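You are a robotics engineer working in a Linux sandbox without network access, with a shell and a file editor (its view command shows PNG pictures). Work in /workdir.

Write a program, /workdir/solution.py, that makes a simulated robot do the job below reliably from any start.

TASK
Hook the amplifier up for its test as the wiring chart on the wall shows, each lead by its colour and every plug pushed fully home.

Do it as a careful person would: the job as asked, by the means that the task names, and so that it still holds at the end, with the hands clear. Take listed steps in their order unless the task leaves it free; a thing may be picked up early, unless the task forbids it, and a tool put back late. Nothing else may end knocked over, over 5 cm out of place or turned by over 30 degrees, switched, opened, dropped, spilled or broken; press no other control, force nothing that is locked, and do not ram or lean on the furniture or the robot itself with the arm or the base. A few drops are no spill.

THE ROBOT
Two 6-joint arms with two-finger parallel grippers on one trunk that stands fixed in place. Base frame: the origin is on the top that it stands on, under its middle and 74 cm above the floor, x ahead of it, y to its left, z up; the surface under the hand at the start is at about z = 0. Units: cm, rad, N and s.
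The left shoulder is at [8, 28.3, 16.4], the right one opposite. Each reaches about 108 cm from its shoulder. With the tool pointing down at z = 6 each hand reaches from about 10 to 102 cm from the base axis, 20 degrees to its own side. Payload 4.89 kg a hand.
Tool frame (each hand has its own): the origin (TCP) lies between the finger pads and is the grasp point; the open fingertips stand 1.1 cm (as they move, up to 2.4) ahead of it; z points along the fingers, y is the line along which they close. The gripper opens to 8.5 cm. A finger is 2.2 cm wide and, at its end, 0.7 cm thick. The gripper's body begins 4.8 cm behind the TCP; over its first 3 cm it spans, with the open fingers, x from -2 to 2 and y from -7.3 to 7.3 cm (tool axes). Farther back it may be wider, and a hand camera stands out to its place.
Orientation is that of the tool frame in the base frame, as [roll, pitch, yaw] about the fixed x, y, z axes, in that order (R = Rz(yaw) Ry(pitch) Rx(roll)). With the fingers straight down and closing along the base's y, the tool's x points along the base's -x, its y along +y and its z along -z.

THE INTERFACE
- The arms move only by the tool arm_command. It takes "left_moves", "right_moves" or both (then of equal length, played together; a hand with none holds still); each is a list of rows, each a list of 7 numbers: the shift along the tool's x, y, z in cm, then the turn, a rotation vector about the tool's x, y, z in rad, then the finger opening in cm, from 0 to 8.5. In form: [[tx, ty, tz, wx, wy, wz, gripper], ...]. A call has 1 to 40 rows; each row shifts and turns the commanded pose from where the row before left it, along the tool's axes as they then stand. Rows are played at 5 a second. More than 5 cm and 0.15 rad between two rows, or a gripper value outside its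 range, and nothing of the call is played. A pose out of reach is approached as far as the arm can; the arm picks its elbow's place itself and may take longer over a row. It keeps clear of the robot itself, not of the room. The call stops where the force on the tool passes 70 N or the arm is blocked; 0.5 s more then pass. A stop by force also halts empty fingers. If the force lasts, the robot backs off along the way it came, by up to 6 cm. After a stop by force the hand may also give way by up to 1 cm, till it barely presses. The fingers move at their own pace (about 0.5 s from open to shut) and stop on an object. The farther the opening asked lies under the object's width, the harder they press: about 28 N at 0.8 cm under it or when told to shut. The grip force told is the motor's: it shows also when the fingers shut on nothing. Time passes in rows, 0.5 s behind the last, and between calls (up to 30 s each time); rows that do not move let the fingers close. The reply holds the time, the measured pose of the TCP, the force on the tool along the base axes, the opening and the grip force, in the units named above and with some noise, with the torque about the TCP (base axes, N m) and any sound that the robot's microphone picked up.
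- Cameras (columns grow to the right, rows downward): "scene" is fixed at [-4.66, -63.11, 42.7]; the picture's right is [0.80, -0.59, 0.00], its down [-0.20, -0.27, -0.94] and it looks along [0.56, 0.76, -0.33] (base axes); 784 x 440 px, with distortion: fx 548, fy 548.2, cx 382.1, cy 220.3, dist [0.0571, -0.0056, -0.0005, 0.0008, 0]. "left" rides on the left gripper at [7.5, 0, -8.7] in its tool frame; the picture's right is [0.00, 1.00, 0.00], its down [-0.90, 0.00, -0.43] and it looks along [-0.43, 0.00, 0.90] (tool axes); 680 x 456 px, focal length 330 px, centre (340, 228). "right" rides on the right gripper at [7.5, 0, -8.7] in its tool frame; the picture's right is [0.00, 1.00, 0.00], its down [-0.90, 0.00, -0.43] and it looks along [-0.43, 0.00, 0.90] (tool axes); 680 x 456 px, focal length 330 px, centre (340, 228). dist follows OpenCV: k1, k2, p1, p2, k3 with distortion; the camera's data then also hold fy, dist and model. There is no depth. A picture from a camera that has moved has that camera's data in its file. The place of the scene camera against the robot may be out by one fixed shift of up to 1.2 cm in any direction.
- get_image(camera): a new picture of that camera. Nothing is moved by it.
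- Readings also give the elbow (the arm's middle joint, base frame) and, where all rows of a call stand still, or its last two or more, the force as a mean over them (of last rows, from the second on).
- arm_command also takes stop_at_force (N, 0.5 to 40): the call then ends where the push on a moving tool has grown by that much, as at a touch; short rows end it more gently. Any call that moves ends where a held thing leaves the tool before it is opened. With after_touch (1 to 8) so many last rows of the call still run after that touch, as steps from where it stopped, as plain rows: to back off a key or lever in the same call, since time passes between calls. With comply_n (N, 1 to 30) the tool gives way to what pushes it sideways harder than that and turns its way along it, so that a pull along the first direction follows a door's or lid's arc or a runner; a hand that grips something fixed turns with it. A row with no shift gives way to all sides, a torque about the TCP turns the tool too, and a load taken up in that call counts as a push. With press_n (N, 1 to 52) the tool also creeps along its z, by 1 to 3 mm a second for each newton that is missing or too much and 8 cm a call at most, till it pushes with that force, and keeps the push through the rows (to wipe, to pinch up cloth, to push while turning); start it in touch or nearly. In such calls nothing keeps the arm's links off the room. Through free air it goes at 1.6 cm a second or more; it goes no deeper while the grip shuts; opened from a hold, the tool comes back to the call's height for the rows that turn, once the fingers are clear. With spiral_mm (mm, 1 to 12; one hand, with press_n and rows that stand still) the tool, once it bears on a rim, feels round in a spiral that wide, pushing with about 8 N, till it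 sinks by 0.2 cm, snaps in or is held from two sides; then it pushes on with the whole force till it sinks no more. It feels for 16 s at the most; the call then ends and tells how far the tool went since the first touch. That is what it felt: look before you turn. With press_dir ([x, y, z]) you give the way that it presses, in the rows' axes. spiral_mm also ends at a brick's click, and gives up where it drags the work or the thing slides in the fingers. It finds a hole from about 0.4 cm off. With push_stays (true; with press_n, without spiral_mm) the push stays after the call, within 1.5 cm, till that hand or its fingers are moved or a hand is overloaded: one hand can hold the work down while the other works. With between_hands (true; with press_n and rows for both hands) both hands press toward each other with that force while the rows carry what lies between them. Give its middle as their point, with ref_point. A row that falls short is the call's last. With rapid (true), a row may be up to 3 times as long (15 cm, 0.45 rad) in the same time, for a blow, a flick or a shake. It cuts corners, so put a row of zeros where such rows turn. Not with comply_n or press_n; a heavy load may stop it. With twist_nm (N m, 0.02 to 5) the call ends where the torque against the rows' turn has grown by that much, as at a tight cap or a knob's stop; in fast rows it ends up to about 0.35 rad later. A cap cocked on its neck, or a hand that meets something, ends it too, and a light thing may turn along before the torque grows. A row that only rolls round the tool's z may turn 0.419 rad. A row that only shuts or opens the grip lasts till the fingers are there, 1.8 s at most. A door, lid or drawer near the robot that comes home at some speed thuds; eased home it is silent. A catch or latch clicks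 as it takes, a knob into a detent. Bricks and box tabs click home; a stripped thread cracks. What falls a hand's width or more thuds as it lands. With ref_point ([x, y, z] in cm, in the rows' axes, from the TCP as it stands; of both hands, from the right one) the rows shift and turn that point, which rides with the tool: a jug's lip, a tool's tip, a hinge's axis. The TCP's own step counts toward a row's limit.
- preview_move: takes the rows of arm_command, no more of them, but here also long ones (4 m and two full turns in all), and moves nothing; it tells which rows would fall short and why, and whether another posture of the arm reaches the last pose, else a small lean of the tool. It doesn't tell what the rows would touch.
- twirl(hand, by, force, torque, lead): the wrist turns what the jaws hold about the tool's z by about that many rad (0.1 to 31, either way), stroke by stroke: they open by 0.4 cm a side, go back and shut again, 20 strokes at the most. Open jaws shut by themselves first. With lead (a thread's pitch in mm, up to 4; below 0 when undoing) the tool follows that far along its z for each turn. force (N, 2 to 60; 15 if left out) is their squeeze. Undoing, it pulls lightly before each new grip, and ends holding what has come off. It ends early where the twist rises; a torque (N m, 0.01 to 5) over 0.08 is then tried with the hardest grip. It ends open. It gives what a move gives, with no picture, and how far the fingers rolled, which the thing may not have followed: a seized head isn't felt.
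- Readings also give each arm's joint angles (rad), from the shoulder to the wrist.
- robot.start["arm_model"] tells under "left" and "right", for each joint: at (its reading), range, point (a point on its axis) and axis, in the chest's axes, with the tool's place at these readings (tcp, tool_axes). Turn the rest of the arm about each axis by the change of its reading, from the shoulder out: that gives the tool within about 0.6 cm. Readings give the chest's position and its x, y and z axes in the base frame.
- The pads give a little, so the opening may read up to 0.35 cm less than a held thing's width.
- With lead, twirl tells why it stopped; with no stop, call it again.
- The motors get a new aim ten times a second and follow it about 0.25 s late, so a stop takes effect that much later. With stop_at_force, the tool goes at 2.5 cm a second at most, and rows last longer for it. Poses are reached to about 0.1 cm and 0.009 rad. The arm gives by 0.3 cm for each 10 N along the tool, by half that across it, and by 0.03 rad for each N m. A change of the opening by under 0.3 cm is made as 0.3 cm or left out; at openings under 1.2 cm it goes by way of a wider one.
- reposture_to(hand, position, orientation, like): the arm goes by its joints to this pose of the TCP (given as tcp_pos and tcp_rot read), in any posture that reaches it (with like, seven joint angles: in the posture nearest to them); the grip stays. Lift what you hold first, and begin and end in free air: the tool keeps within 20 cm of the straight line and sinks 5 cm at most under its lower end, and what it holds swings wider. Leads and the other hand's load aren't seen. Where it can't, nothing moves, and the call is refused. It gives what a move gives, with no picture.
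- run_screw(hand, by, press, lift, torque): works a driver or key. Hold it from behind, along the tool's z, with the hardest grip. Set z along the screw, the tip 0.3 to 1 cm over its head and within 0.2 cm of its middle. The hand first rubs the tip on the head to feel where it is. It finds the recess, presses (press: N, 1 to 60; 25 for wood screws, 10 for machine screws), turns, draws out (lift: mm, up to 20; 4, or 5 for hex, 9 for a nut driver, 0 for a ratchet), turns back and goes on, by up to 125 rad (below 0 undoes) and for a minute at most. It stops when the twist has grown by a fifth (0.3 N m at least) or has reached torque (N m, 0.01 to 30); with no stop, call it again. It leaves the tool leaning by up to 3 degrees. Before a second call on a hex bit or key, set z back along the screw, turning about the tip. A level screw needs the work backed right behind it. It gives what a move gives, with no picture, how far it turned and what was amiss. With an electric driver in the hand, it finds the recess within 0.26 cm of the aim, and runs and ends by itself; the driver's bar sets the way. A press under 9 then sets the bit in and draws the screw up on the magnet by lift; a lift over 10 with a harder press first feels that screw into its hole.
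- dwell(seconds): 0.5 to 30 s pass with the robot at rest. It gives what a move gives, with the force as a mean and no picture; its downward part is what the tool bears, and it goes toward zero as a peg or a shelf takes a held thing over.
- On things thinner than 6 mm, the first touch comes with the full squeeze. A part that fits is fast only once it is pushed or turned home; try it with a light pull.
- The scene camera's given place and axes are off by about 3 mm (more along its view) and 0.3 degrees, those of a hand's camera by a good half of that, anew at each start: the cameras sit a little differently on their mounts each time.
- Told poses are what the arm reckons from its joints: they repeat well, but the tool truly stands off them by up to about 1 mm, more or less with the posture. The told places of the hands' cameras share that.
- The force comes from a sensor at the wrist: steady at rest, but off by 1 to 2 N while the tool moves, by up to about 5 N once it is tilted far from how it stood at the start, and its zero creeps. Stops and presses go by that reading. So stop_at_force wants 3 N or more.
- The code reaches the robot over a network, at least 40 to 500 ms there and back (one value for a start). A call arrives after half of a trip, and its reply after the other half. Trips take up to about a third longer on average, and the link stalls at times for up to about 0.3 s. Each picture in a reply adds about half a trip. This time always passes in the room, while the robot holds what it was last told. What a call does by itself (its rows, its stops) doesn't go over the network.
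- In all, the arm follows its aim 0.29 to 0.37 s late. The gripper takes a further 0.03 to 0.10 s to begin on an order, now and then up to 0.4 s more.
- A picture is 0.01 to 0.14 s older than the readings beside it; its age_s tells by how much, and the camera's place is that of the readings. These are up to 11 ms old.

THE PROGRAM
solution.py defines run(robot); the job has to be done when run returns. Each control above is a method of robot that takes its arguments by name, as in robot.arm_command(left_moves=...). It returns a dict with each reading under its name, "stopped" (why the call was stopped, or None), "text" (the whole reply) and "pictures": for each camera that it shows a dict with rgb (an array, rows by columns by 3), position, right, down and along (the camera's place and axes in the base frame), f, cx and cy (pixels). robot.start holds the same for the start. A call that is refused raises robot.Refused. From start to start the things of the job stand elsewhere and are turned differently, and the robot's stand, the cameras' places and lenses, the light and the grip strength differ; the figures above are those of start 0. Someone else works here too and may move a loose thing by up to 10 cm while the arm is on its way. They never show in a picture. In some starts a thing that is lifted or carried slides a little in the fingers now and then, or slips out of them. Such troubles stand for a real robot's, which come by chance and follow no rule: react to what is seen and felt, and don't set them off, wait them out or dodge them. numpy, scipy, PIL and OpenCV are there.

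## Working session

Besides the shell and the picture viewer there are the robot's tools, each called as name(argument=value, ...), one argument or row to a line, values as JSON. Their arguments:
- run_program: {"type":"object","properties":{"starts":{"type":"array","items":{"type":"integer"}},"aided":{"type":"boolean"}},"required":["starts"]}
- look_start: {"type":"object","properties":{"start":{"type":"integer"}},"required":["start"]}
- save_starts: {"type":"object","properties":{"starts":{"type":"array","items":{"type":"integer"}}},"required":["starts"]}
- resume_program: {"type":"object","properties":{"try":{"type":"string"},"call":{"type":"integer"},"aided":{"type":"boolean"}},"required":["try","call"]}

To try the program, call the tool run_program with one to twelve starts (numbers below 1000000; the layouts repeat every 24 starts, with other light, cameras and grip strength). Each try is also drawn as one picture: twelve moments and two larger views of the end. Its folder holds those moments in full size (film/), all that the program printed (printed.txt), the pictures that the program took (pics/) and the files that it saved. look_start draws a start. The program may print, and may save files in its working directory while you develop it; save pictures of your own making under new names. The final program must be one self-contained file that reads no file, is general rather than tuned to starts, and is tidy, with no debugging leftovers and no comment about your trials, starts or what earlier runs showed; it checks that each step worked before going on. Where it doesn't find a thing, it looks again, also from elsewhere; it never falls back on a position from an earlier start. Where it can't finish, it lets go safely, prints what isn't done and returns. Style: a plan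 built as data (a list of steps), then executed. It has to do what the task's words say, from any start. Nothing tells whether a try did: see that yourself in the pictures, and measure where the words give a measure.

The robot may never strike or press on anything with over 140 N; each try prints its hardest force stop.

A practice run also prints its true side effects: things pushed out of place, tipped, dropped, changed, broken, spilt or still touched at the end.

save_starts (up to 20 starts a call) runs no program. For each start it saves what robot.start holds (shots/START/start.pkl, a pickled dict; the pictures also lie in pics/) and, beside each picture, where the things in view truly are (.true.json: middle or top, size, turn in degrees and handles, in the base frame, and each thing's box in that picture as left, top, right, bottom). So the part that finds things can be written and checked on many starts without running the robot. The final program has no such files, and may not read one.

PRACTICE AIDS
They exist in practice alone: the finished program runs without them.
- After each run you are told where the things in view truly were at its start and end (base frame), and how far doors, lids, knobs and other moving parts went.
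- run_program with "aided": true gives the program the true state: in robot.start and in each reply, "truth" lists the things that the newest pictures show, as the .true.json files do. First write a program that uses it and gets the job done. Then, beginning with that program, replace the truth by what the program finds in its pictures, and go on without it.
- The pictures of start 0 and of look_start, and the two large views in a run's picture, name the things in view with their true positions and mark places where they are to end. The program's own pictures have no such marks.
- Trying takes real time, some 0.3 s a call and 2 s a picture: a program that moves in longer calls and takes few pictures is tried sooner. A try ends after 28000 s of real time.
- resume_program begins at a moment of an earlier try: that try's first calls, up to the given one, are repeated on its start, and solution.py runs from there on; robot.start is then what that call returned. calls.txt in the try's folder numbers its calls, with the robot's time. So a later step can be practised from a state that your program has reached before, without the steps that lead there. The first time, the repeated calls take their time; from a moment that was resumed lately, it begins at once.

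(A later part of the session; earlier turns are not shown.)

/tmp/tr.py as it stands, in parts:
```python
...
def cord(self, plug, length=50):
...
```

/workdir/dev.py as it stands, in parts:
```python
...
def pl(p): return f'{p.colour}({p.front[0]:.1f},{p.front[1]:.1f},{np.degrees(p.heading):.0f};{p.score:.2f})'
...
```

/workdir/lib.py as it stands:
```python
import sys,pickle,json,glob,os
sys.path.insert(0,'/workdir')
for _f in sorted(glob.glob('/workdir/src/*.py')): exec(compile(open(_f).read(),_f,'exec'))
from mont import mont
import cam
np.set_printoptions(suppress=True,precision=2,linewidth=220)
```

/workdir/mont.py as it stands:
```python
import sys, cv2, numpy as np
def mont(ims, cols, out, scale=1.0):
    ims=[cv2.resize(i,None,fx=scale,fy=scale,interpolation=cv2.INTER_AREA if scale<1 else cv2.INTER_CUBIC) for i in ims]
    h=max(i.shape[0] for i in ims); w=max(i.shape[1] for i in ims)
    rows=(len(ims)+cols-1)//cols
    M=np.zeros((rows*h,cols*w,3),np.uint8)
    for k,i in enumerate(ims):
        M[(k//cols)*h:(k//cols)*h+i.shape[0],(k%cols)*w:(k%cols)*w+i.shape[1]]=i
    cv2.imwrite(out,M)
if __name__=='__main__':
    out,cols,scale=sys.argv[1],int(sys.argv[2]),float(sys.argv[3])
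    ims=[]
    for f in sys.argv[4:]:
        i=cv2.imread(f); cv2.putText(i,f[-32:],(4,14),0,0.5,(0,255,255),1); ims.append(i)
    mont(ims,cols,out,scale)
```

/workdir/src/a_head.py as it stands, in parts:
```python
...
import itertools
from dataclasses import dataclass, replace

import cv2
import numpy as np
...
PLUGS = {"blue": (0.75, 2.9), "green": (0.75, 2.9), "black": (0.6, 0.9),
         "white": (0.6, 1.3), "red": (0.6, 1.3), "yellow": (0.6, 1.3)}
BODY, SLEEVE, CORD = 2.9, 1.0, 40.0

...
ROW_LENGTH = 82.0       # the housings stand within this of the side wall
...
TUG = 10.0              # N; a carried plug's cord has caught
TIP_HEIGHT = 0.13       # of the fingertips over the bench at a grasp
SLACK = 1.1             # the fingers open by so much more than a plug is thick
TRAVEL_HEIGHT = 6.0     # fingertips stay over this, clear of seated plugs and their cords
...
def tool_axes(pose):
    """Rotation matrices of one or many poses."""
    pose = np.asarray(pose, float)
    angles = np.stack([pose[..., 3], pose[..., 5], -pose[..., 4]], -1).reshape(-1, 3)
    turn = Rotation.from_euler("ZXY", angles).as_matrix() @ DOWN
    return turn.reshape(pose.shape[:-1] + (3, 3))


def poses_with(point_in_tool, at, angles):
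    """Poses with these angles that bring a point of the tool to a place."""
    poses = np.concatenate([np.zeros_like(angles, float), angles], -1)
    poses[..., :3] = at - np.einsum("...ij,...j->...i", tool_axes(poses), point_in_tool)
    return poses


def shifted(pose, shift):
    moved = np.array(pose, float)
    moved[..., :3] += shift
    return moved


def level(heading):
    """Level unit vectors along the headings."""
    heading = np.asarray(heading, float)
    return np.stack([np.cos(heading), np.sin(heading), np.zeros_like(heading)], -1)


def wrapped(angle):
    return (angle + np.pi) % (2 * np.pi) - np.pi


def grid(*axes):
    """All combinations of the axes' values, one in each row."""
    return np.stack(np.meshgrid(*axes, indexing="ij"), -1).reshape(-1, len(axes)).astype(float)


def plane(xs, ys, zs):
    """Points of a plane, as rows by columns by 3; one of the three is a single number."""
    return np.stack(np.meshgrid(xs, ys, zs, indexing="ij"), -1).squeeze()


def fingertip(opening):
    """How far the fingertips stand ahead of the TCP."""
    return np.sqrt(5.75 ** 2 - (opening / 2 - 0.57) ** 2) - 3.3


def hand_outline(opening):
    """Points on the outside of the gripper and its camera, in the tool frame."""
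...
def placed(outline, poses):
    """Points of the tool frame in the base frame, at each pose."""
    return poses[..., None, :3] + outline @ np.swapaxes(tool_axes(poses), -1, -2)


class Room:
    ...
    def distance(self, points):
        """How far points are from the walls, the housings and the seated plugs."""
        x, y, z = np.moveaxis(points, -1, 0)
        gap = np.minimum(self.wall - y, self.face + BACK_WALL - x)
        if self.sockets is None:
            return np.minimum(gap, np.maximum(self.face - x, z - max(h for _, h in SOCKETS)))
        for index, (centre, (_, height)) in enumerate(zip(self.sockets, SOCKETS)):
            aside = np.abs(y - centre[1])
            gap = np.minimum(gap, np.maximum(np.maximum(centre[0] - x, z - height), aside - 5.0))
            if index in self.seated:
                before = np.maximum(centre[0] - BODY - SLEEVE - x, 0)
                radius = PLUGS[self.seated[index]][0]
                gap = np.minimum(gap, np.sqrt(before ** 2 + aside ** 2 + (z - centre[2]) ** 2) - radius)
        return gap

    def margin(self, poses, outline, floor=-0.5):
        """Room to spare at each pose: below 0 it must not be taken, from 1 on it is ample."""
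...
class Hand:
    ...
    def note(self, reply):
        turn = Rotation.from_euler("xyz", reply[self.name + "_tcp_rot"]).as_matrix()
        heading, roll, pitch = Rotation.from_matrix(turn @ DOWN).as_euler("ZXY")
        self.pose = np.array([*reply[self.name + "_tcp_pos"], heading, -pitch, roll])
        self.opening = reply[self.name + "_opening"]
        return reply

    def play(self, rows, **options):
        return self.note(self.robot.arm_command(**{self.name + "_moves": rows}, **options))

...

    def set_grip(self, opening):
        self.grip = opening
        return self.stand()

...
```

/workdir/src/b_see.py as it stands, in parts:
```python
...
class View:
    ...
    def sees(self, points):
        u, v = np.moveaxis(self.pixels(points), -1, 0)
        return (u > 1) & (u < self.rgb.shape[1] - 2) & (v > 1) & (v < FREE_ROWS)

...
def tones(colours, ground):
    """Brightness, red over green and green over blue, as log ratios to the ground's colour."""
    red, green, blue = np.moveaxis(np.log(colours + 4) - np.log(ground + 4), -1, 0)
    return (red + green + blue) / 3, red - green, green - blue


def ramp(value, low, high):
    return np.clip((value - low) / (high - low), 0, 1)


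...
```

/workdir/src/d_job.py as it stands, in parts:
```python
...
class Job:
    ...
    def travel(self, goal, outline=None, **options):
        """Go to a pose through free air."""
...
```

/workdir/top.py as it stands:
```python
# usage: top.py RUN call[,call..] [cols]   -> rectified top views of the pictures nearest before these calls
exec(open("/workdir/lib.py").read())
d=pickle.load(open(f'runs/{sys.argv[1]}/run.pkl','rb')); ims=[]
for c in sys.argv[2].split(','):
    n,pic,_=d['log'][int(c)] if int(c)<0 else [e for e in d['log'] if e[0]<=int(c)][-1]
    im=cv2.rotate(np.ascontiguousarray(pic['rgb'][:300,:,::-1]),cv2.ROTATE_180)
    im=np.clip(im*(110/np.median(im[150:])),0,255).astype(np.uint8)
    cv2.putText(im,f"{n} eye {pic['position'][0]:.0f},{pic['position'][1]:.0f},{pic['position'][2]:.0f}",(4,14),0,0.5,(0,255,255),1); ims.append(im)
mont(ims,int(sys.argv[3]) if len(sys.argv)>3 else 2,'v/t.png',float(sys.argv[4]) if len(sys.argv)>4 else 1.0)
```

View /workdir/v/t.png

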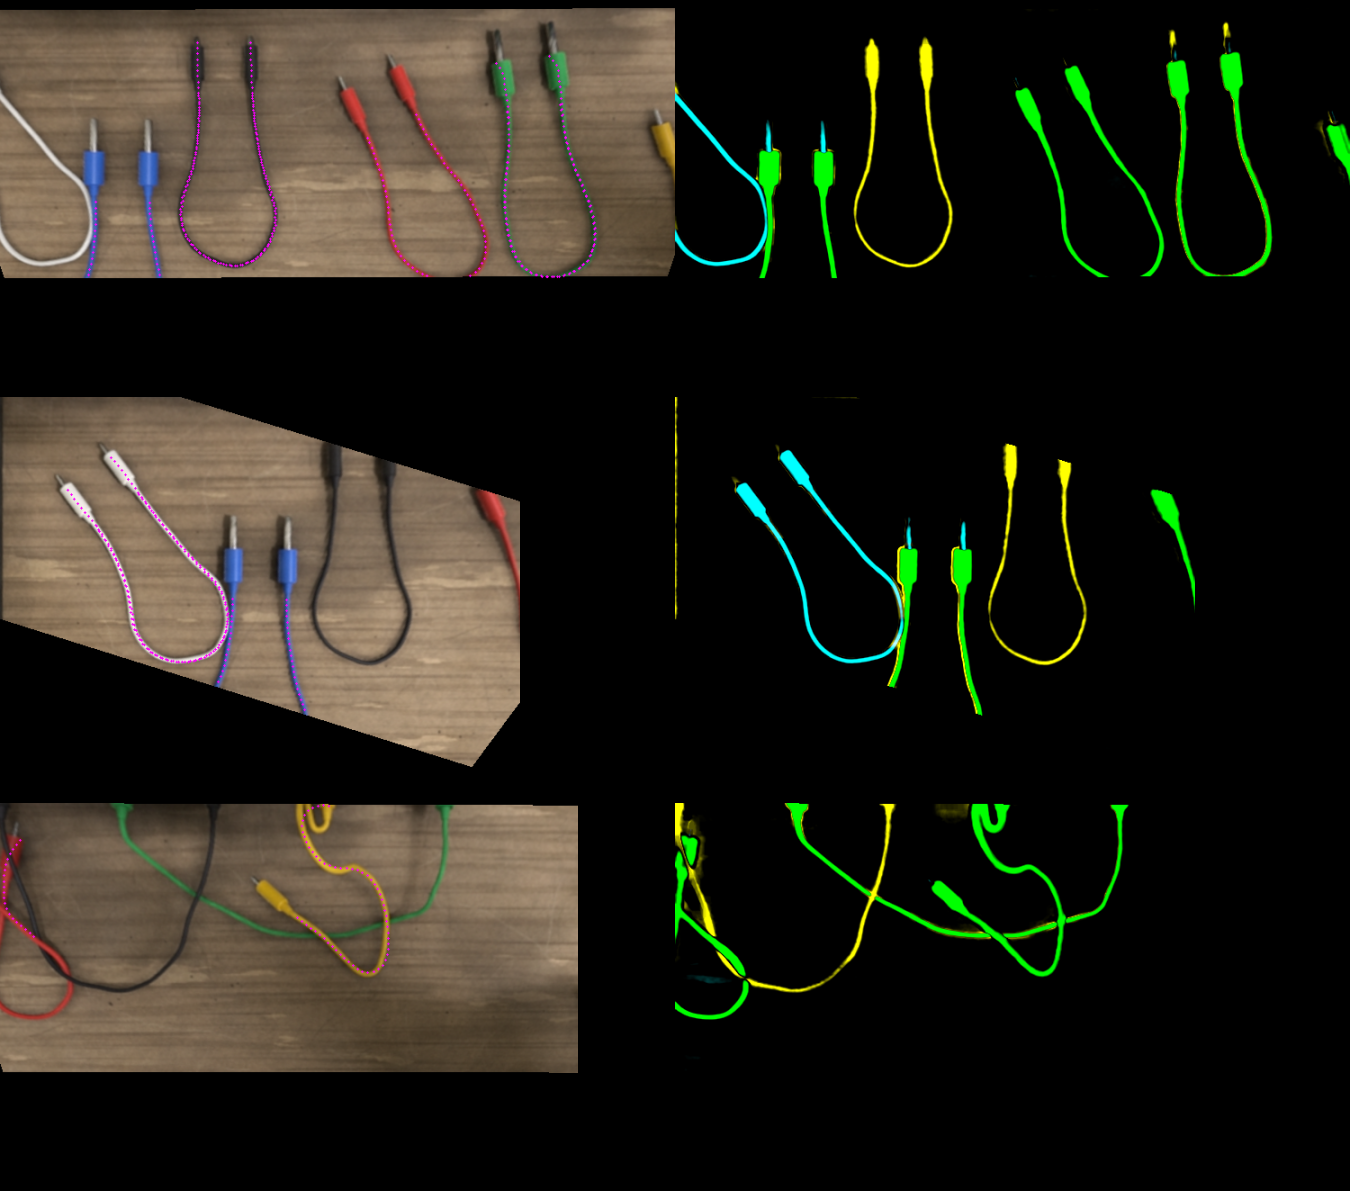

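```bash
cd /workdir; grep -B8 -A3 "did not shut" runs/009_start0/log.txt | cut -c1-200 | head -24; grep -B5 "take the fingers did not shut" runs/009_start7/log.txt | cut -c1-200; python top.py 009_start0 413,456,497 3 0.7; sed -n '/connect 9 12/,/home/p' runs/009_start0/log.txt | cut -c1-220
```

```text
  [412] pic
loose yellow(39.1,-7.0,48;0.82)
take yellow(39.1,-7.0,48;0.82) cost 0.2 clutter 0.00 ang [48.    9.74  0.  ] front [-1.87  0.    2.45] leave [45.14  8.15  6.06  0.    0.17  0.  ]
  [415] t=635 (2) n=8  [37.58 -8.77  9.02] F [-0.5, 0.8, 0.3] o 2.27 
  [416] t=638 (6) n=13 {'stop_at_force': 8} [37.64 -8.79  2.72] F [-0.6, 1.0, 0.3] o 2.27 
  [417] t=639 (3) n=1  [37.64 -8.79  2.73] F [-0.4, 0.7, 0.4] o 0.59  left_mean force: [-0.43, 0.86, 0.45]
  [418] t=640 (2) n=1  [37.63 -8.79  2.73] F [-0.4, 1.0, 0.5] o 2.27  left_mean force: [-0.55, 0.99, 0.41]
  [419] t=642 (3) n=4  [37.7  -8.73  9.03] F [-0.3, 1.0, -0.1] o 2.27 
!! take the fingers did not shut on the plug alone
!! connect the fingers did not shut on the plug alone
  [421] t=644 (2) n=9  [ 38.15 -13.42  24.58] F [-0.6, 0.5, -0.3] o 2.27 
  [422] pic
loose red(32.4,10.1,-134;0.43) yellow(41.2,-5.4,44;0.81)
  [288] t=610 (2) n=5  [43.76 18.42  9.12] F [0.0, -0.3, -0.2] o 2.58 
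  [289] t=613 (2) n=13 {'stop_at_force': 8} [43.8  18.33  2.69] F [0.3, 0.1, -0.6] o 2.58 
  [290] t=614 (2) n=1  [43.84 18.45  2.59] F [2.2, 4.2, -0.6] o 1.84  left_mean force: [1.43, 3.48, -0.51]
  [291] t=617 (3) n=1  [43.84 18.45  2.6 ] F [0.4, -0.5, -0.2] o 2.58  left_mean force: [0.45, -0.3, -0.32]
  [292] t=619 (1) n=4  [43.77 18.27  9.18] F [0.1, 0.0, -0.4] o 2.58 
!! take the fingers did not shut on the plug alone
--
  [375] t=850 (1) n=5  [43.27 18.48  9.13] F [0.6, -0.4, -0.6] o 2.65 
  [376] t=853 (2) n=13 {'stop_at_force': 8} [43.34 18.28  2.67] F [0.2, 0.2, -0.8] o 2.65 
  [377] t=855 (2) n=1  [43.38 18.38  2.59] F [2.1, 3.6, -0.5] o 1.84  left_mean force: [1.35, 2.91, -0.59]
  [378] t=856 (2) n=1  [43.38 18.39  2.59] F [0.4, -0.3, -0.4] o 2.69  left_mean force: [0.37, 0.12, -0.47]
  [379] t=858 (1) n=4  [43.37 18.28  9.18] F [0.4, -0.1, -0.9] o 2.69 
!! take the fingers did not shut on the plug alone
--
  [538] t=1275 (1) n=4  [43.34 18.42  9.1 ] F [1.3, -0.1, 0.0] o 2.65 
  [539] t=1278 (2) n=13 {'stop_at_force': 8} [43.37 18.3   2.75] F [0.5, -0.2, 0.3] o 2.65 
  [540] t=1280 (2) n=1  [43.37 18.4   2.66] F [0.4, 5.5, -0.5] o 1.8  left_mean force: [0.46, 3.55, -0.17]
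  [541] t=1282 (2) n=1  [43.38 18.4   2.63] F [0.6, 0.2, -0.4] o 2.65  left_mean force: [0.69, 0.3, -0.49]
  [542] t=1283 (1) n=4  [43.37 18.32  9.29] F [0.4, 0.2, -1.0] o 2.65 
!! take the fingers did not shut on the plug alone
--
  [556] t=1309 (1) n=5  [43.28 18.25  9.09] F [1.1, 0.2, 0.0] o 2.65 
  [557] t=1312 (2) n=13 {'stop_at_force': 8} [43.23 18.25  2.8 ] F [1.1, 0.1, -0.8] o 2.65 
  [558] t=1314 (2) n=1  [43.25 18.34  2.73] F [2.3, 3.1, -0.2] o 1.73  left_mean force: [1.69, 2.29, -0.16]
  [559] t=1315 (1) n=1  [43.24 18.26  2.82] F [1.0, -0.1, 0.0] o 2.58  left_mean force: [1.29, 0.52, -0.44]
  [560] t=1317 (1) n=4  [43.24 18.27  9.08] F [0.4, 0.2, -0.8] o 2.58 
!! take the fingers did not shut on the plug alone
--
  [566] t=1324 (1) n=5  [43.73 18.28  9.07] F [1.0, 0.8, 0.0] o 2.58 
  [567] t=1327 (2) n=13 {'stop_at_force': 8} [43.8  18.27  2.77] F [0.8, 0.5, -0.3] o 2.58 
  [568] t=1329 (2) n=1  [43.8  18.39  2.64] F [3.3, 2.9, -0.4] o 1.8  left_mean force: [2.08, 3.71, -0.32]
  [569] t=1330 (2) n=1  [43.79 18.32  2.76] F [1.1, 0.7, 0.0] o 2.65  left_mean force: [1.52, 0.95, -0.76]
  [570] t=1332 (1) n=4  [43.79 18.3   9.18] F [0.4, -0.4, -0.7] o 2.65 
!! take the fingers did not shut on the plug alone
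== connect 9 12 V OUT black(43.1,19.3,1;0.82) after call 71
  [73] t=88 (1) n=1  [47.69 19.28 14.61] F [-0.4, -0.1, -0.1] o 2.57 
  [74] pic
loose black(43.1,24.1,1;0.83) black(43.1,19.3,1;0.79) red(39.1,10.8,25;0.76) red(41.1,6.4,24;0.75)
take black(43.1,19.3,1;0.79) cost 0.1 clutter 0.00 ang [1.43 9.74 0.  ] front [-1.87  0.    2.45] leave [45.13 -4.06  6.06  0.    0.17  0.  ]
  [77] t=90 (1) n=3  [40.82 19.25  9.13] F [-0.3, 1.1, 0.3] o 2.27 
  [78] t=93 (2) n=13 {'stop_at_force': 8} [40.93 19.25  2.63] F [-0.4, 0.8, 0.4] o 2.27 
  [79] t=94 (1) n=1  [40.93 19.25  2.63] F [-0.5, 0.8, 0.8] o 1.19  left_mean force: [-0.54, 0.79, 0.79]
  [80] t=98 (6) n=4 {'stop_at_force': 10.0} [40.88 19.26  9.1 ] F [0.2, 0.6, -0.2] o 1.19 
  [82] t=108 (21) n=6 {'stop_at_force': 10.0} [43.61 -4.12  9.03] F [-0.4, 1.0, 0.1] o 1.19 
  [83] t=110 (4) n=3 {'stop_at_force': 10.0} [43.69 -4.01  6.1 ] F [0.2, 1.2, 0.3] o 1.19 
  [84] t=114 (9) n=5 {'press_n': 20, 'spiral_mm': 6} [45.39 -3.96  6.07] F [-1.3, 0.4, -0.7] o 1.19 stopped in row 5 (left hand): it sank and bears again, or is held from two sides; the comm left_mean force: [-7.01, 1.68
home: depth -0.14 off [ 0.26  0.1   0.01  0.   -0.05  0.02]
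```

View /workdir/v/t.png

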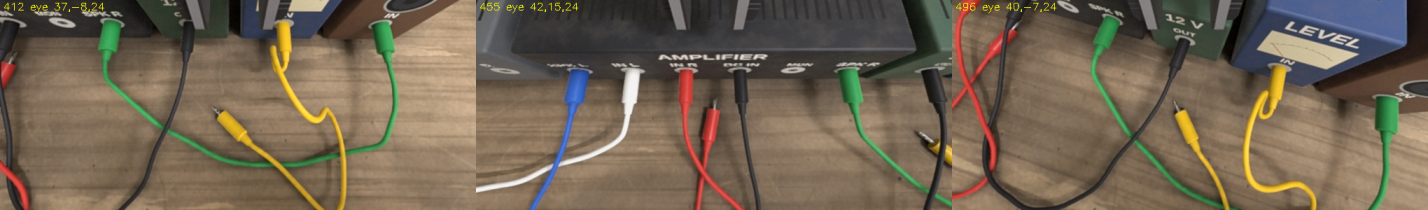

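```bash
cd /workdir; mkdir -p old; cp -r src old/src1; cp dev.py old/dev1.py
cat > src/c_plugs.py <<'EOF'


@dataclass(eq=False)
class Plug:
    """A loose plug: the middle of its body's front end, and the way that it points."""
    colour: str
    front: np.ndarray
    heading: float
    score: float
    bench: "BenchMap"       # in which it was seen

    def points(self, ahead):
        """Points of its axis, so far ahead of its front."""
        return self.front + np.multiply.outer(ahead, level(self.heading))

    @property
    def middle(self):
        return self.points(-BODY / 2)

    @cached_property
    def course(self):
        """Points 0.5 cm apart from the plug's middle along its cord, as far as that can be followed."""
        like = cv2.GaussianBlur(self.bench.likeness[self.colour], (0, 0), 1.2)
        course, heading = list(self.points(-BODY / 2 - np.arange(6) * 0.5)), self.heading + np.pi
        bends = np.linspace(-0.3, 0.3, 31)
        while len(course) < 50:
            arcs = course[-1] + np.cumsum(0.5 * level(heading + np.outer(bends, np.arange(1, 6))), 1)
            fit = self.bench.at(like, arcs) @ [0.3, 0.25, 0.2, 0.15, 0.1] - 0.4 * bends ** 2
            if fit.max() < 0.2:
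                break
            course.append(arcs[np.argmax(fit), 0])
            heading += bends[np.argmax(fit)]
        return np.array(course)

    @cached_property
    def surroundings(self):
        """The map of all that lies about, apart from this plug and the near part of its cord."""
        bench, (radius, pin) = self.bench, PLUGS[self.colour]
        own = bench.stroke(self.points([-0.4, 0.4 - BODY]), 2 * radius + 0.7) | bench.stroke(self.course, 1.1)
        metal = bench.stroke(self.points([0.0, pin]), 1.3)
        layers = [like * ~(own & (name == self.colour) | metal & (name in ("white", "black")))
                  for name, like in bench.likeness.items()]
        return np.max(layers + [0.15 * ~bench.seen], 0)


class BenchMap:
    """A view laid flat at some height over the bench: how much each spot looks like each lead."""
    STEP = 0.08

    def __init__(self, view, room, height=0.7):
        self.view, self.height = view, height
        self.corner = np.array([12.0, max(view.eye[1] - 30, room.wall - ROW_LENGTH - 8)])
        points = plane(np.arange(self.corner[0], room.face - 0.2, self.STEP),
                       np.arange(self.corner[1], min(view.eye[1] + 30, room.wall - 1), self.STEP), height)
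        self.seen = view.sees(points)
        colours = cv2.GaussianBlur(view.colours(points), (0, 0), 0.8)
        wood = np.where(self.seen[::8, ::8, None], colours[::8, ::8], np.median(colours[self.seen], 0))
        wood = cv2.resize(ndimage.median_filter(wood, (13, 13, 1)), colours.shape[1::-1])
        light, red, yellow = tones(colours, wood)
        cool, grey = -red - yellow, ramp(np.hypot(red, yellow), 0.65, 0.45)
        blue = ramp(cool, 0.55, 0.95) * ramp(-yellow, 0.2, 0.4)
        green = ramp(-red, 0.35, 0.65) * ramp(yellow, -0.15, 0.1)
        grey *= 1 - ndimage.maximum_filter(np.maximum(blue, green), 7)      # their blurred edges look grey
        likeness = {"blue": blue, "green": green, "red": ramp(red, 0.3, 0.6),
                    "yellow": ramp(yellow, 0.35, 0.7) * ramp(red, -0.45, -0.2),
                    "white": ramp(light, 0.2, 0.5) * ramp(cool, 0.04, 0.16) * grey,
                    "black": ramp(-ndimage.grey_opening(light, 9), 0.15, 0.45) * ramp(cool, 0.06, 0.2) * grey}
        self.likeness = {name: like * self.seen for name, like in likeness.items()}
        self.covered = np.max(list(self.likeness.values()), 0)

    def at(self, layer, points, outside=0.0):
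        where = (points[..., :2] - self.corner) / self.STEP
        return ndimage.map_coordinates(layer, np.moveaxis(where, -1, 0), order=1, cval=outside)

    def stroke(self, points, width):
        """The spots within a broad line through the points."""
        cells = np.round((points[:, :2] - self.corner) / self.STEP).astype(np.int32)[:, ::-1].copy()
        blank = np.zeros(self.seen.shape, np.uint8)
        return cv2.polylines(blank, [cells], False, 1, round(width / self.STEP)) > 0

    def clutter(self, layer, places, headings, length, width):
        """The area (cm2) that a layer covers in oblongs round the places; their sides count by half."""
        along, across = grid(np.arange(-length / 2, length / 2, 0.2) + 0.1,
                             np.arange(-width / 2 - 0.3, width / 2 + 0.3, 0.1) + 0.05).T
        headings = np.asarray(headings)[..., None]
        points = (places[..., None, :] + along[:, None] * level(headings)
                  + across[:, None] * level(headings + np.pi / 2))
        return 0.02 * self.at(layer, points, 0.15) @ ramp(np.abs(across) - width / 2, 0.3, -0.3)

    def match(self, colour, guesses):
        """How well a plug's shape fits at each guess (x, y of the body's middle, and heading)."""
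        radius, pin = PLUGS[colour]
        ahead, aside = grid(np.arange(-5.4, pin + 1.4, 0.16), np.arange(-1.2, 1.21, 0.12)).T
        half = np.interp(ahead, [-BODY - SLEEVE, -BODY - 0.05, -BODY, 0], [0.2, 0.42, radius, radius])
        outside = np.maximum(np.abs(aside) - half, ahead)
        inner = ramp(outside, 0.06, -0.06)
        metal = (ahead > 0) & (ahead < pin + 0.2) & (np.abs(aside) < 0.3) & (colour in ("white", "black"))
        rim = (1 - inner) * ((outside < 0.45) | (ahead > 0) & (np.abs(aside) < 0.4)) * ~metal
        ahead, aside, inner, rim = np.array([ahead, aside, inner, rim])[:, inner + rim > 0]
        cos, sin = np.cos(guesses[:, 2:]), np.sin(guesses[:, 2:])
        ahead = ahead + BODY / 2
        points = guesses[:, None, :2] + np.stack([ahead * cos - aside * sin, ahead * sin + aside * cos], -1)
        own = self.at(self.likeness[colour], points)
        bare = 1 - self.at(self.covered, points)
        return ((own - 0.5 * bare) @ inner - own @ rim) / inner.sum()

    def plugs(self, colour):
        """What looks like plugs of a colour, the clearest first."""
        blobs = cv2.GaussianBlur(self.likeness[colour], (0, 0), 0.5 / self.STEP)
        peaks = np.argwhere((blobs == ndimage.maximum_filter(blobs, 15)) & (blobs > 0.38))
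        found = []
        for seed in peaks[np.argsort(-blobs[tuple(peaks.T)])][:8] * self.STEP + self.corner:
            heading, slide = grid(np.arange(0, 2 * np.pi, np.pi / 15), np.arange(-1.2, 1.3, 0.3)).T
            guesses = np.column_stack([seed + slide[:, None] * level(heading)[:, :2], heading])
            for size in (0.2, 0.1, 0.05, 0.025, 0.0):
                scores = self.match(colour, guesses) - 0.15 * ramp(np.cos(guesses[:, 2]), 0, -0.7)
                guesses = guesses[np.argmax(scores)] + grid(*[[-1, 0, 1]] * 2, [-0.5, 0, 0.5]) * size
            x, y, heading = guesses[0]
            front, eye = np.array([x, y, self.height]) + BODY / 2 * level(heading), self.view.eye
            front = eye + (front - eye) * (eye[2] - PLUGS[colour][0]) / (eye[2] - self.height)
            found.append(Plug(colour, front, wrapped(heading), scores.max(), self))
        plugs = []
        for plug in sorted(found, key=lambda plug: -plug.score):
            if plug.score > 0.1 and all(nearest(other.points(np.arange(-6, 1.1, 0.5)), plug.middle) > 0.9
                                        for other in plugs):
                plugs.append(plug)
        return plugs

    def shows(self, plug, inset=0.0):
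        """Whether a plug's place is in sight, and from steeply enough above."""
        eye = self.view.eye
        return (self.view.sees(plug.points([0.5 + inset, -BODY - SLEEVE - inset])).all()
                and abs(plug.middle[1] - eye[1]) < 0.62 * eye[2] - inset)
EOF
cat > src/c_plugs2.py <<'EOF'


# ---------------------------------------------------------------- choosing what to do

@dataclass
class Hold:
    """A way to take a plug, or its cord, and to leave it elsewhere."""
    plug: Plug
    take: np.ndarray            # the pose at which the fingers shut
    opening: float              # of the fingers till then
    width: float                # of what they shut on
    front: np.ndarray           # the front of the plug's body in the tool frame
    cost: float
    leave: np.ndarray = None    # the pose at which they open

    def outline(self):
        """The gripper with the plug's pin."""
        tip = self.front + PLUGS[self.plug.colour][1] * np.array([-np.cos(self.take[4]), 0, np.sin(self.take[4])])
        return np.vstack([hand_outline(self.width), tip])


def cheapest(holds):
    return sorted(holds, key=lambda hold: hold.cost)


def raised(pose, outline, extra=0.0):
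    """The pose moved straight up to the height of travel."""
    lowest = placed(outline, pose)[..., 2].min(-1)
    return shifted(pose, np.multiply.outer(np.maximum(TRAVEL_HEIGHT + 0.5 + extra - lowest, 0), [0, 0, 1]))


def tightness(room, poses, outline):
    """The cost of coming down to each pose: 0 with ample room, endless without any."""
    spare = np.minimum(room.margin(poses, outline), room.margin(raised(poses, outline), outline))
    return np.where(spare > 0, 1.5 * ramp(spare, 1, 0), np.inf)


def astride(places, angles, outline):
    """Poses with the fingertips just over the bench on both sides of the places, and the places' tool z."""
    poses = poses_with(np.zeros(3), places, angles)
    along = tool_axes(poses)[:, :, 2]
    depth = (placed(outline, poses)[..., 2].min(1) - TIP_HEIGHT) / along[:, 2]
    return shifted(poses, -depth[:, None] * along), depth


def holds_on(plug, room):
    """The ways in which the arm can take a plug, the best first."""
    holds = []
    for askew in (0.0, 0.2, -0.2, 0.4, -0.4, 0.6, -0.6, 0.8, -0.8):
        if sum(hold.cost < 0.5 + 3 * askew ** 2 and hold.take[4] > 0 for hold in holds) < 3:
            holds += holds_askew(plug, room, askew)
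    return cheapest(holds)


def holds_askew(plug, room, askew):
    """Holds with the hand turned against the plug; the shutting fingers turn it straight."""
    width, heading = 2 * PLUGS[plug.colour][0], wrapped(plug.heading + askew)
    opening = width / np.cos(askew) + PAD * np.tan(abs(askew)) + SLACK
    outline = hand_outline(opening)
    tilt, roll, back = grid(np.arange(-8, 9) * 0.085, np.arange(-1, 4) * 0.075, [1.5, 1.85, 2.2]).T
    poses, depth = astride(plug.points(-back), np.column_stack([heading + 0 * tilt, tilt, roll]), outline)
    fronts = np.column_stack([-back * np.cos(tilt), 0 * back, depth + back * np.sin(tilt)])
    body = back[:, None] - np.arange(0.05, BODY, 0.1)
    on_pads = ((np.abs(body * np.cos(tilt[:, None])) < PAD / 2)
               & (depth[:, None] + body * np.sin(tilt[:, None]) < fingertip(width) - 0.12))
    pinched = 0.1 * on_pads.sum(1)
    cost = (3 * askew ** 2 + 3 * (tilt - 0.1) ** 2 + 12 * roll ** 2 + 0.8 * (PAD - pinched) + 0.5 * abs(back - 1.85)
            + 7 * plug.bench.clutter(plug.surroundings, plug.points(-back), heading, PAD + 0.2, opening + 1.4))
    usable = pinched >= 0.5
    cost[usable] += tightness(room, poses[usable], outline)
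    return [Hold(plug, poses[i], opening, width, fronts[i], cost[i]) for i in np.flatnonzero(usable & (cost < np.inf))]


def into_socket(holds, room, socket):
    """Those of the holds that can bring the plug into a socket, the best first."""
    rolls = np.arange(0, 0.62, 0.06)
    fitting, tried = [], {}
    for hold in holds[:400]:
        key = tuple(hold.front.round(1))
        if key not in tried:
            outline = hand_outline(hold.width + SLACK)
            home = poses_with(hold.front, room.sockets[socket], grid([0], [hold.take[4]], rolls))
            before = shifted(home, [-PLUGS[hold.plug.colour][1] - 1, 0, 0])
            cost = np.maximum(tightness(room, home, outline), tightness(room, before, outline)) + rolls
            tried[key] = home[np.argmin(cost)], cost.min()
        home, cost = tried[key]
        if cost < np.inf:
            fitting.append(replace(hold, leave=home, cost=hold.cost + cost))
    return cheapest(fitting)


def loops(room, sockets):
    """Likely courses of a lead that is seated in two sockets: leaning left, even and leaning right."""
    left, right = room.sockets[sockets] - [BODY + SLEEVE, 0, 0]
    share, reach = np.linspace(0, 1, 60), np.arange(3.0, 40.0, 0.5)[:, None]
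    y = left[1] + (right[1] - left[1]) * share ** 2 * (3 - 2 * share)
    plugs = np.vstack([end + np.outer(np.arange(BODY + SLEEVE), [1, 0, 0]) for end in (left, right)])
    courses = []
    for lean in (-1.2, 0.0, 1.2):
        x = left[0] - 3 * reach * share * (1 - share) * (1 + lean * (share - 0.5))
        lengths = np.hypot(np.diff(x), np.diff(y)).sum(1)
        courses.append(np.vstack([plugs, np.column_stack([x[np.argmin(abs(lengths - CORD + 1))], y, 0 * y])]))
    return np.array(courses)


def chance_covered(middles, courses):
    """How likely a lead on one of these courses would bar the fingers from plugs at these places."""
    apart = (np.asarray(middles)[..., None, None, :2] - courses[..., :2]) * [0.8, 1.0]
    return ramp(np.linalg.norm(apart, axis=-1).min(-1), 3.0, 1.9).mean(-1)


def place_costs(plug, room, middles, headings, coming):
    """How bad it would be to have the plug at each place, with some other leads to be seated before it."""
    crowded = plug.bench.clutter(plug.surroundings, middles, headings, 4.5, 4.8)
    angles = np.column_stack([headings, np.full((len(headings), 2), [0.17, 0.0])])
    outline = hand_outline(2 * PLUGS[plug.colour][0] + SLACK)
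    spare = room.margin(poses_with([0, 0, fingertip(2.0) - 0.4], middles, angles), outline)
    return (2.5 * crowded + 5 * ramp(spare, 1, -2) + 0.5 * np.abs(headings)
            + 5 * sum(chance_covered(middles, courses) for courses in coming))


def onto_bench(holds, room, coming=()):
    """Those of the holds that can lay the plug in a free and handy place, the best first."""
    if not holds:
        return []
    plug = holds[0].plug
    x, y, heading = grid(np.arange(room.face - 22, room.face - PLUGS[plug.colour][1] - 2.8),
                         plug.middle[1] + np.arange(-14, 14.1, 0.7), np.array([0, 0.6]) * plug.heading).T
    middles = np.column_stack([x, y, np.full(len(x), plug.middle[2])])
    way = np.linalg.norm(middles - plug.middle, axis=1)
    merit = place_costs(plug, room, middles, heading, coming) + 0.1 * way
    spots = np.argsort(merit)[:25]
    fitting = []
    for hold in holds[:12]:
        angles = np.column_stack([heading[spots], np.full((len(spots), 2), [hold.take[4], 0])])
        laid = poses_with(hold.front, middles[spots] + BODY / 2 * level(heading[spots]) + [0, 0, 0.1], angles)
        cost = merit[spots] + tightness(room, laid, hand_outline(hold.width + SLACK))
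        if cost.min() < np.inf:
            fitting.append(replace(hold, leave=laid[np.argmin(cost)], cost=hold.cost + cost.min()))
    return cheapest(fitting)


def by_the_cord(plug, room, coming=()):
    """Ways to draw a plug to a free place by its cord, the best first."""
    course, opening = plug.course, CORD_WIDTH + SLACK
    outline = hand_outline(opening)
    holds = []
    for index in range(8, min(len(course) - 1, 36), 2):
        place = course[index] * [1, 1, 0] + [0, 0, CORD_WIDTH / 2]
        away = bearing(course[index + 1] - course[index - 1])
        askew, flip, tilt, roll = grid([-0.6, -0.3, 0, 0.3, 0.6], [0, np.pi], [-0.2, 0, 0.2, 0.4], [0, 0.1]).T
        headings = wrapped(away + flip + askew)
        poses, _ = astride(place, np.column_stack([headings, tilt, roll]), outline)
        cost = (2 * askew ** 2 + 3 * tilt ** 2 + 4 * roll + 0.3 * np.abs(headings) + tightness(room, poses, outline)
                + 7 * plug.bench.clutter(plug.surroundings, place, headings, PAD + 0.4, opening + 1.4))
        take, cost = poses[np.argmin(cost)], cost.min() + 0.03 * index
        for swing in np.arange(-0.8, 0.9, 0.4) if cost < np.inf else ():
            # The plug runs along its cord's course, and then along the hand's.
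            pulls = np.arange(0.5, 15.1, 0.5)[:, None] * level(away + swing)
            track = np.vstack([course[:index + 1], course[index] + pulls])
            steps = np.arange(5, len(pulls), 2)
            leave = shifted(np.tile(take, (len(steps), 1)), pulls[steps] + [0, 0, 0.7])
            total = (place_costs(plug, room, track[steps], bearing(track[steps - 2] - track[steps + 2]), coming)
                     + np.maximum.accumulate(tightness(room, leave, outline)) + 0.05 * steps + 0.5 * abs(swing))
            if total.min() < np.inf:
                holds.append(Hold(plug, take, opening, CORD_WIDTH, None, cost + total.min(), leave[np.argmin(total)]))
    return cheapest(holds)
EOF
python - <<'EOF'
import re
s=open('/workdir/src/a_head.py').read()
s=s.replace("from dataclasses import dataclass, replace\n","from dataclasses import dataclass, replace\nfrom functools import cached_property\n")
s=s.replace("BODY, SLEEVE, CORD = 2.9, 1.0, 40.0","BODY, SLEEVE = 2.9, 1.0\nCORD, CORD_WIDTH = 36.0, 0.45")
s=s.replace("TIP_HEIGHT = 0.13       #","PAD = 2.2               # a finger's width\nTIP_HEIGHT = 0.06       #")
s=s.replace('''def wrapped(angle):''','''def bearing(vectors):
    return np.arctan2(vectors[..., 1], vectors[..., 0])


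def nearest(points, point):
    return np.linalg.norm(points - point, axis=-1).min()


def wrapped(angle):''')
s=s.replace('''                before = np.maximum(centre[0] - BODY - SLEEVE - x, 0)
                radius = PLUGS[self.seated[index]][0]
                gap = np.minimum(gap, np.sqrt(before ** 2 + aside ** 2 + (z - centre[2]) ** 2) - radius)
''','''                before = centre[0] - x - BODY
                radius = np.interp(before, [0, SLEEVE, SLEEVE + 4], [PLUGS[self.seated[index]][0], 0.25, -0.9])
                off = np.sqrt(np.maximum(before - SLEEVE - 4, 0) ** 2 + aside ** 2 + (z - centre[2]) ** 2)
                gap = np.minimum(gap, np.where(before < SLEEVE + 2.5, off - radius, np.inf))
''')
s=s.replace('''                radius = np.interp(before, [0, SLEEVE, SLEEVE + 4], [PLUGS[self.seated[index]][0], 0.25, -0.9])
                off = np.sqrt(np.maximum(before - SLEEVE - 4, 0) ** 2 + aside ** 2 + (z - centre[2]) ** 2)
                gap = np.minimum(gap, np.where(before < SLEEVE + 2.5, off - radius, np.inf))
''','''                radius = np.interp(before, [0, SLEEVE, SLEEVE + 3], [PLUGS[self.seated[index]][0], 0.25, -0.5])
                off = np.hypot(aside, z - centre[2]) - radius
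                gap = np.minimum(gap, np.where(before < SLEEVE + 3, off, np.inf))
''')
s=s.replace('''    def set_grip(self, opening):''','''    def nudge(self, shift, rows=1, **options):
        """Shift the commanded pose, whatever the load has made of it."""
        row = (tool_axes(self.pose).T @ shift / rows).tolist() + [0.0, 0.0, 0.0, float(self.grip)]
        return self.play([row] * rows, **options)

    def set_grip(self, opening):''')
s=s.replace('''        self.opening = reply[self.name + "_opening"]
''','''        self.opening = reply[self.name + "_opening"]
        self.force = np.array(reply[self.name + "_force"])
''')
open('/workdir/src/a_head.py','w').write(s)
EOF
cat > /tmp/pl2.py <<'EOF'
exec(open("/workdir/lib.py").read())
print(open('/tmp/pl.py').read())
EOF
cat /tmp/pl.py
```

```text
exec(open("/workdir/lib.py").read())
import time,collections
st=pickle.load(open('shots/0/start.pkl','rb'))
E=collections.defaultdict(list); FP=collections.defaultdict(list)
for f in sorted(glob.glob('runs/*/data.pkl')):
    d=pickle.load(open(f,'rb')); room=Room(st); room.face=d['face']; room.wall=d['wall']
    T={}
    for p,t in d['log']:
        for o in t or []:
            if o['name'].endswith('plug'): T[(o['name'],tuple(o['centre']))]=o
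    for pic,_ in d['log'][-6:]:
        view=View(pic,d['mount']); t0=time.time(); m=BenchMap(view,room)
        for c in PLUGS:
            P=m.plugs(c); pin=PLUGS[c][1]; used=set()
            for o in T.values():
                if o['name']!=c+' plug': continue
                h=np.radians(o['yaw']-90); fr=np.array(o['centre'])+level(h)*((3.9+pin)/2-pin)
                tp=Plug(c,fr,h)
                if not view.sees(tp.points(np.array([1,-4.5]))).all(): 
                    used|={i for i,p in enumerate(P) if np.linalg.norm(p.front-fr)<2}; continue
                k=[i for i,p in enumerate(P) if np.linalg.norm(p.middle-tp.middle)<1.5]
                if not k: print('miss',f,c,fr,view.eye); continue
                p=P[k[0]]; used.add(k[0]); e=p.front-fr
                r=[e@level(h),e@level(h+np.pi/2),np.degrees(wrapped(p.heading-h)),p.score]
                E[c].append(r)
                if abs(r[0])>0.4 or abs(r[1])>0.3 or abs(r[2])>8 or r[3]<0.45: print('off',f,c,np.array(r),fr,view.eye)
            FP[c]+=[] if c=='green' else [(round(float(p.score),2),f[5:-9],p.front.round(1)) for i,p in enumerate(P) if i not in used]
print(time.time()-t0)
for c in E:
    e=np.array(E[c]); print(c,len(e),'mean',e.mean(0),'sd',e.std(0),'min score',e[:,3].min(),'FP',sorted(FP[c],key=lambda x:-x[0])[:4])
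```

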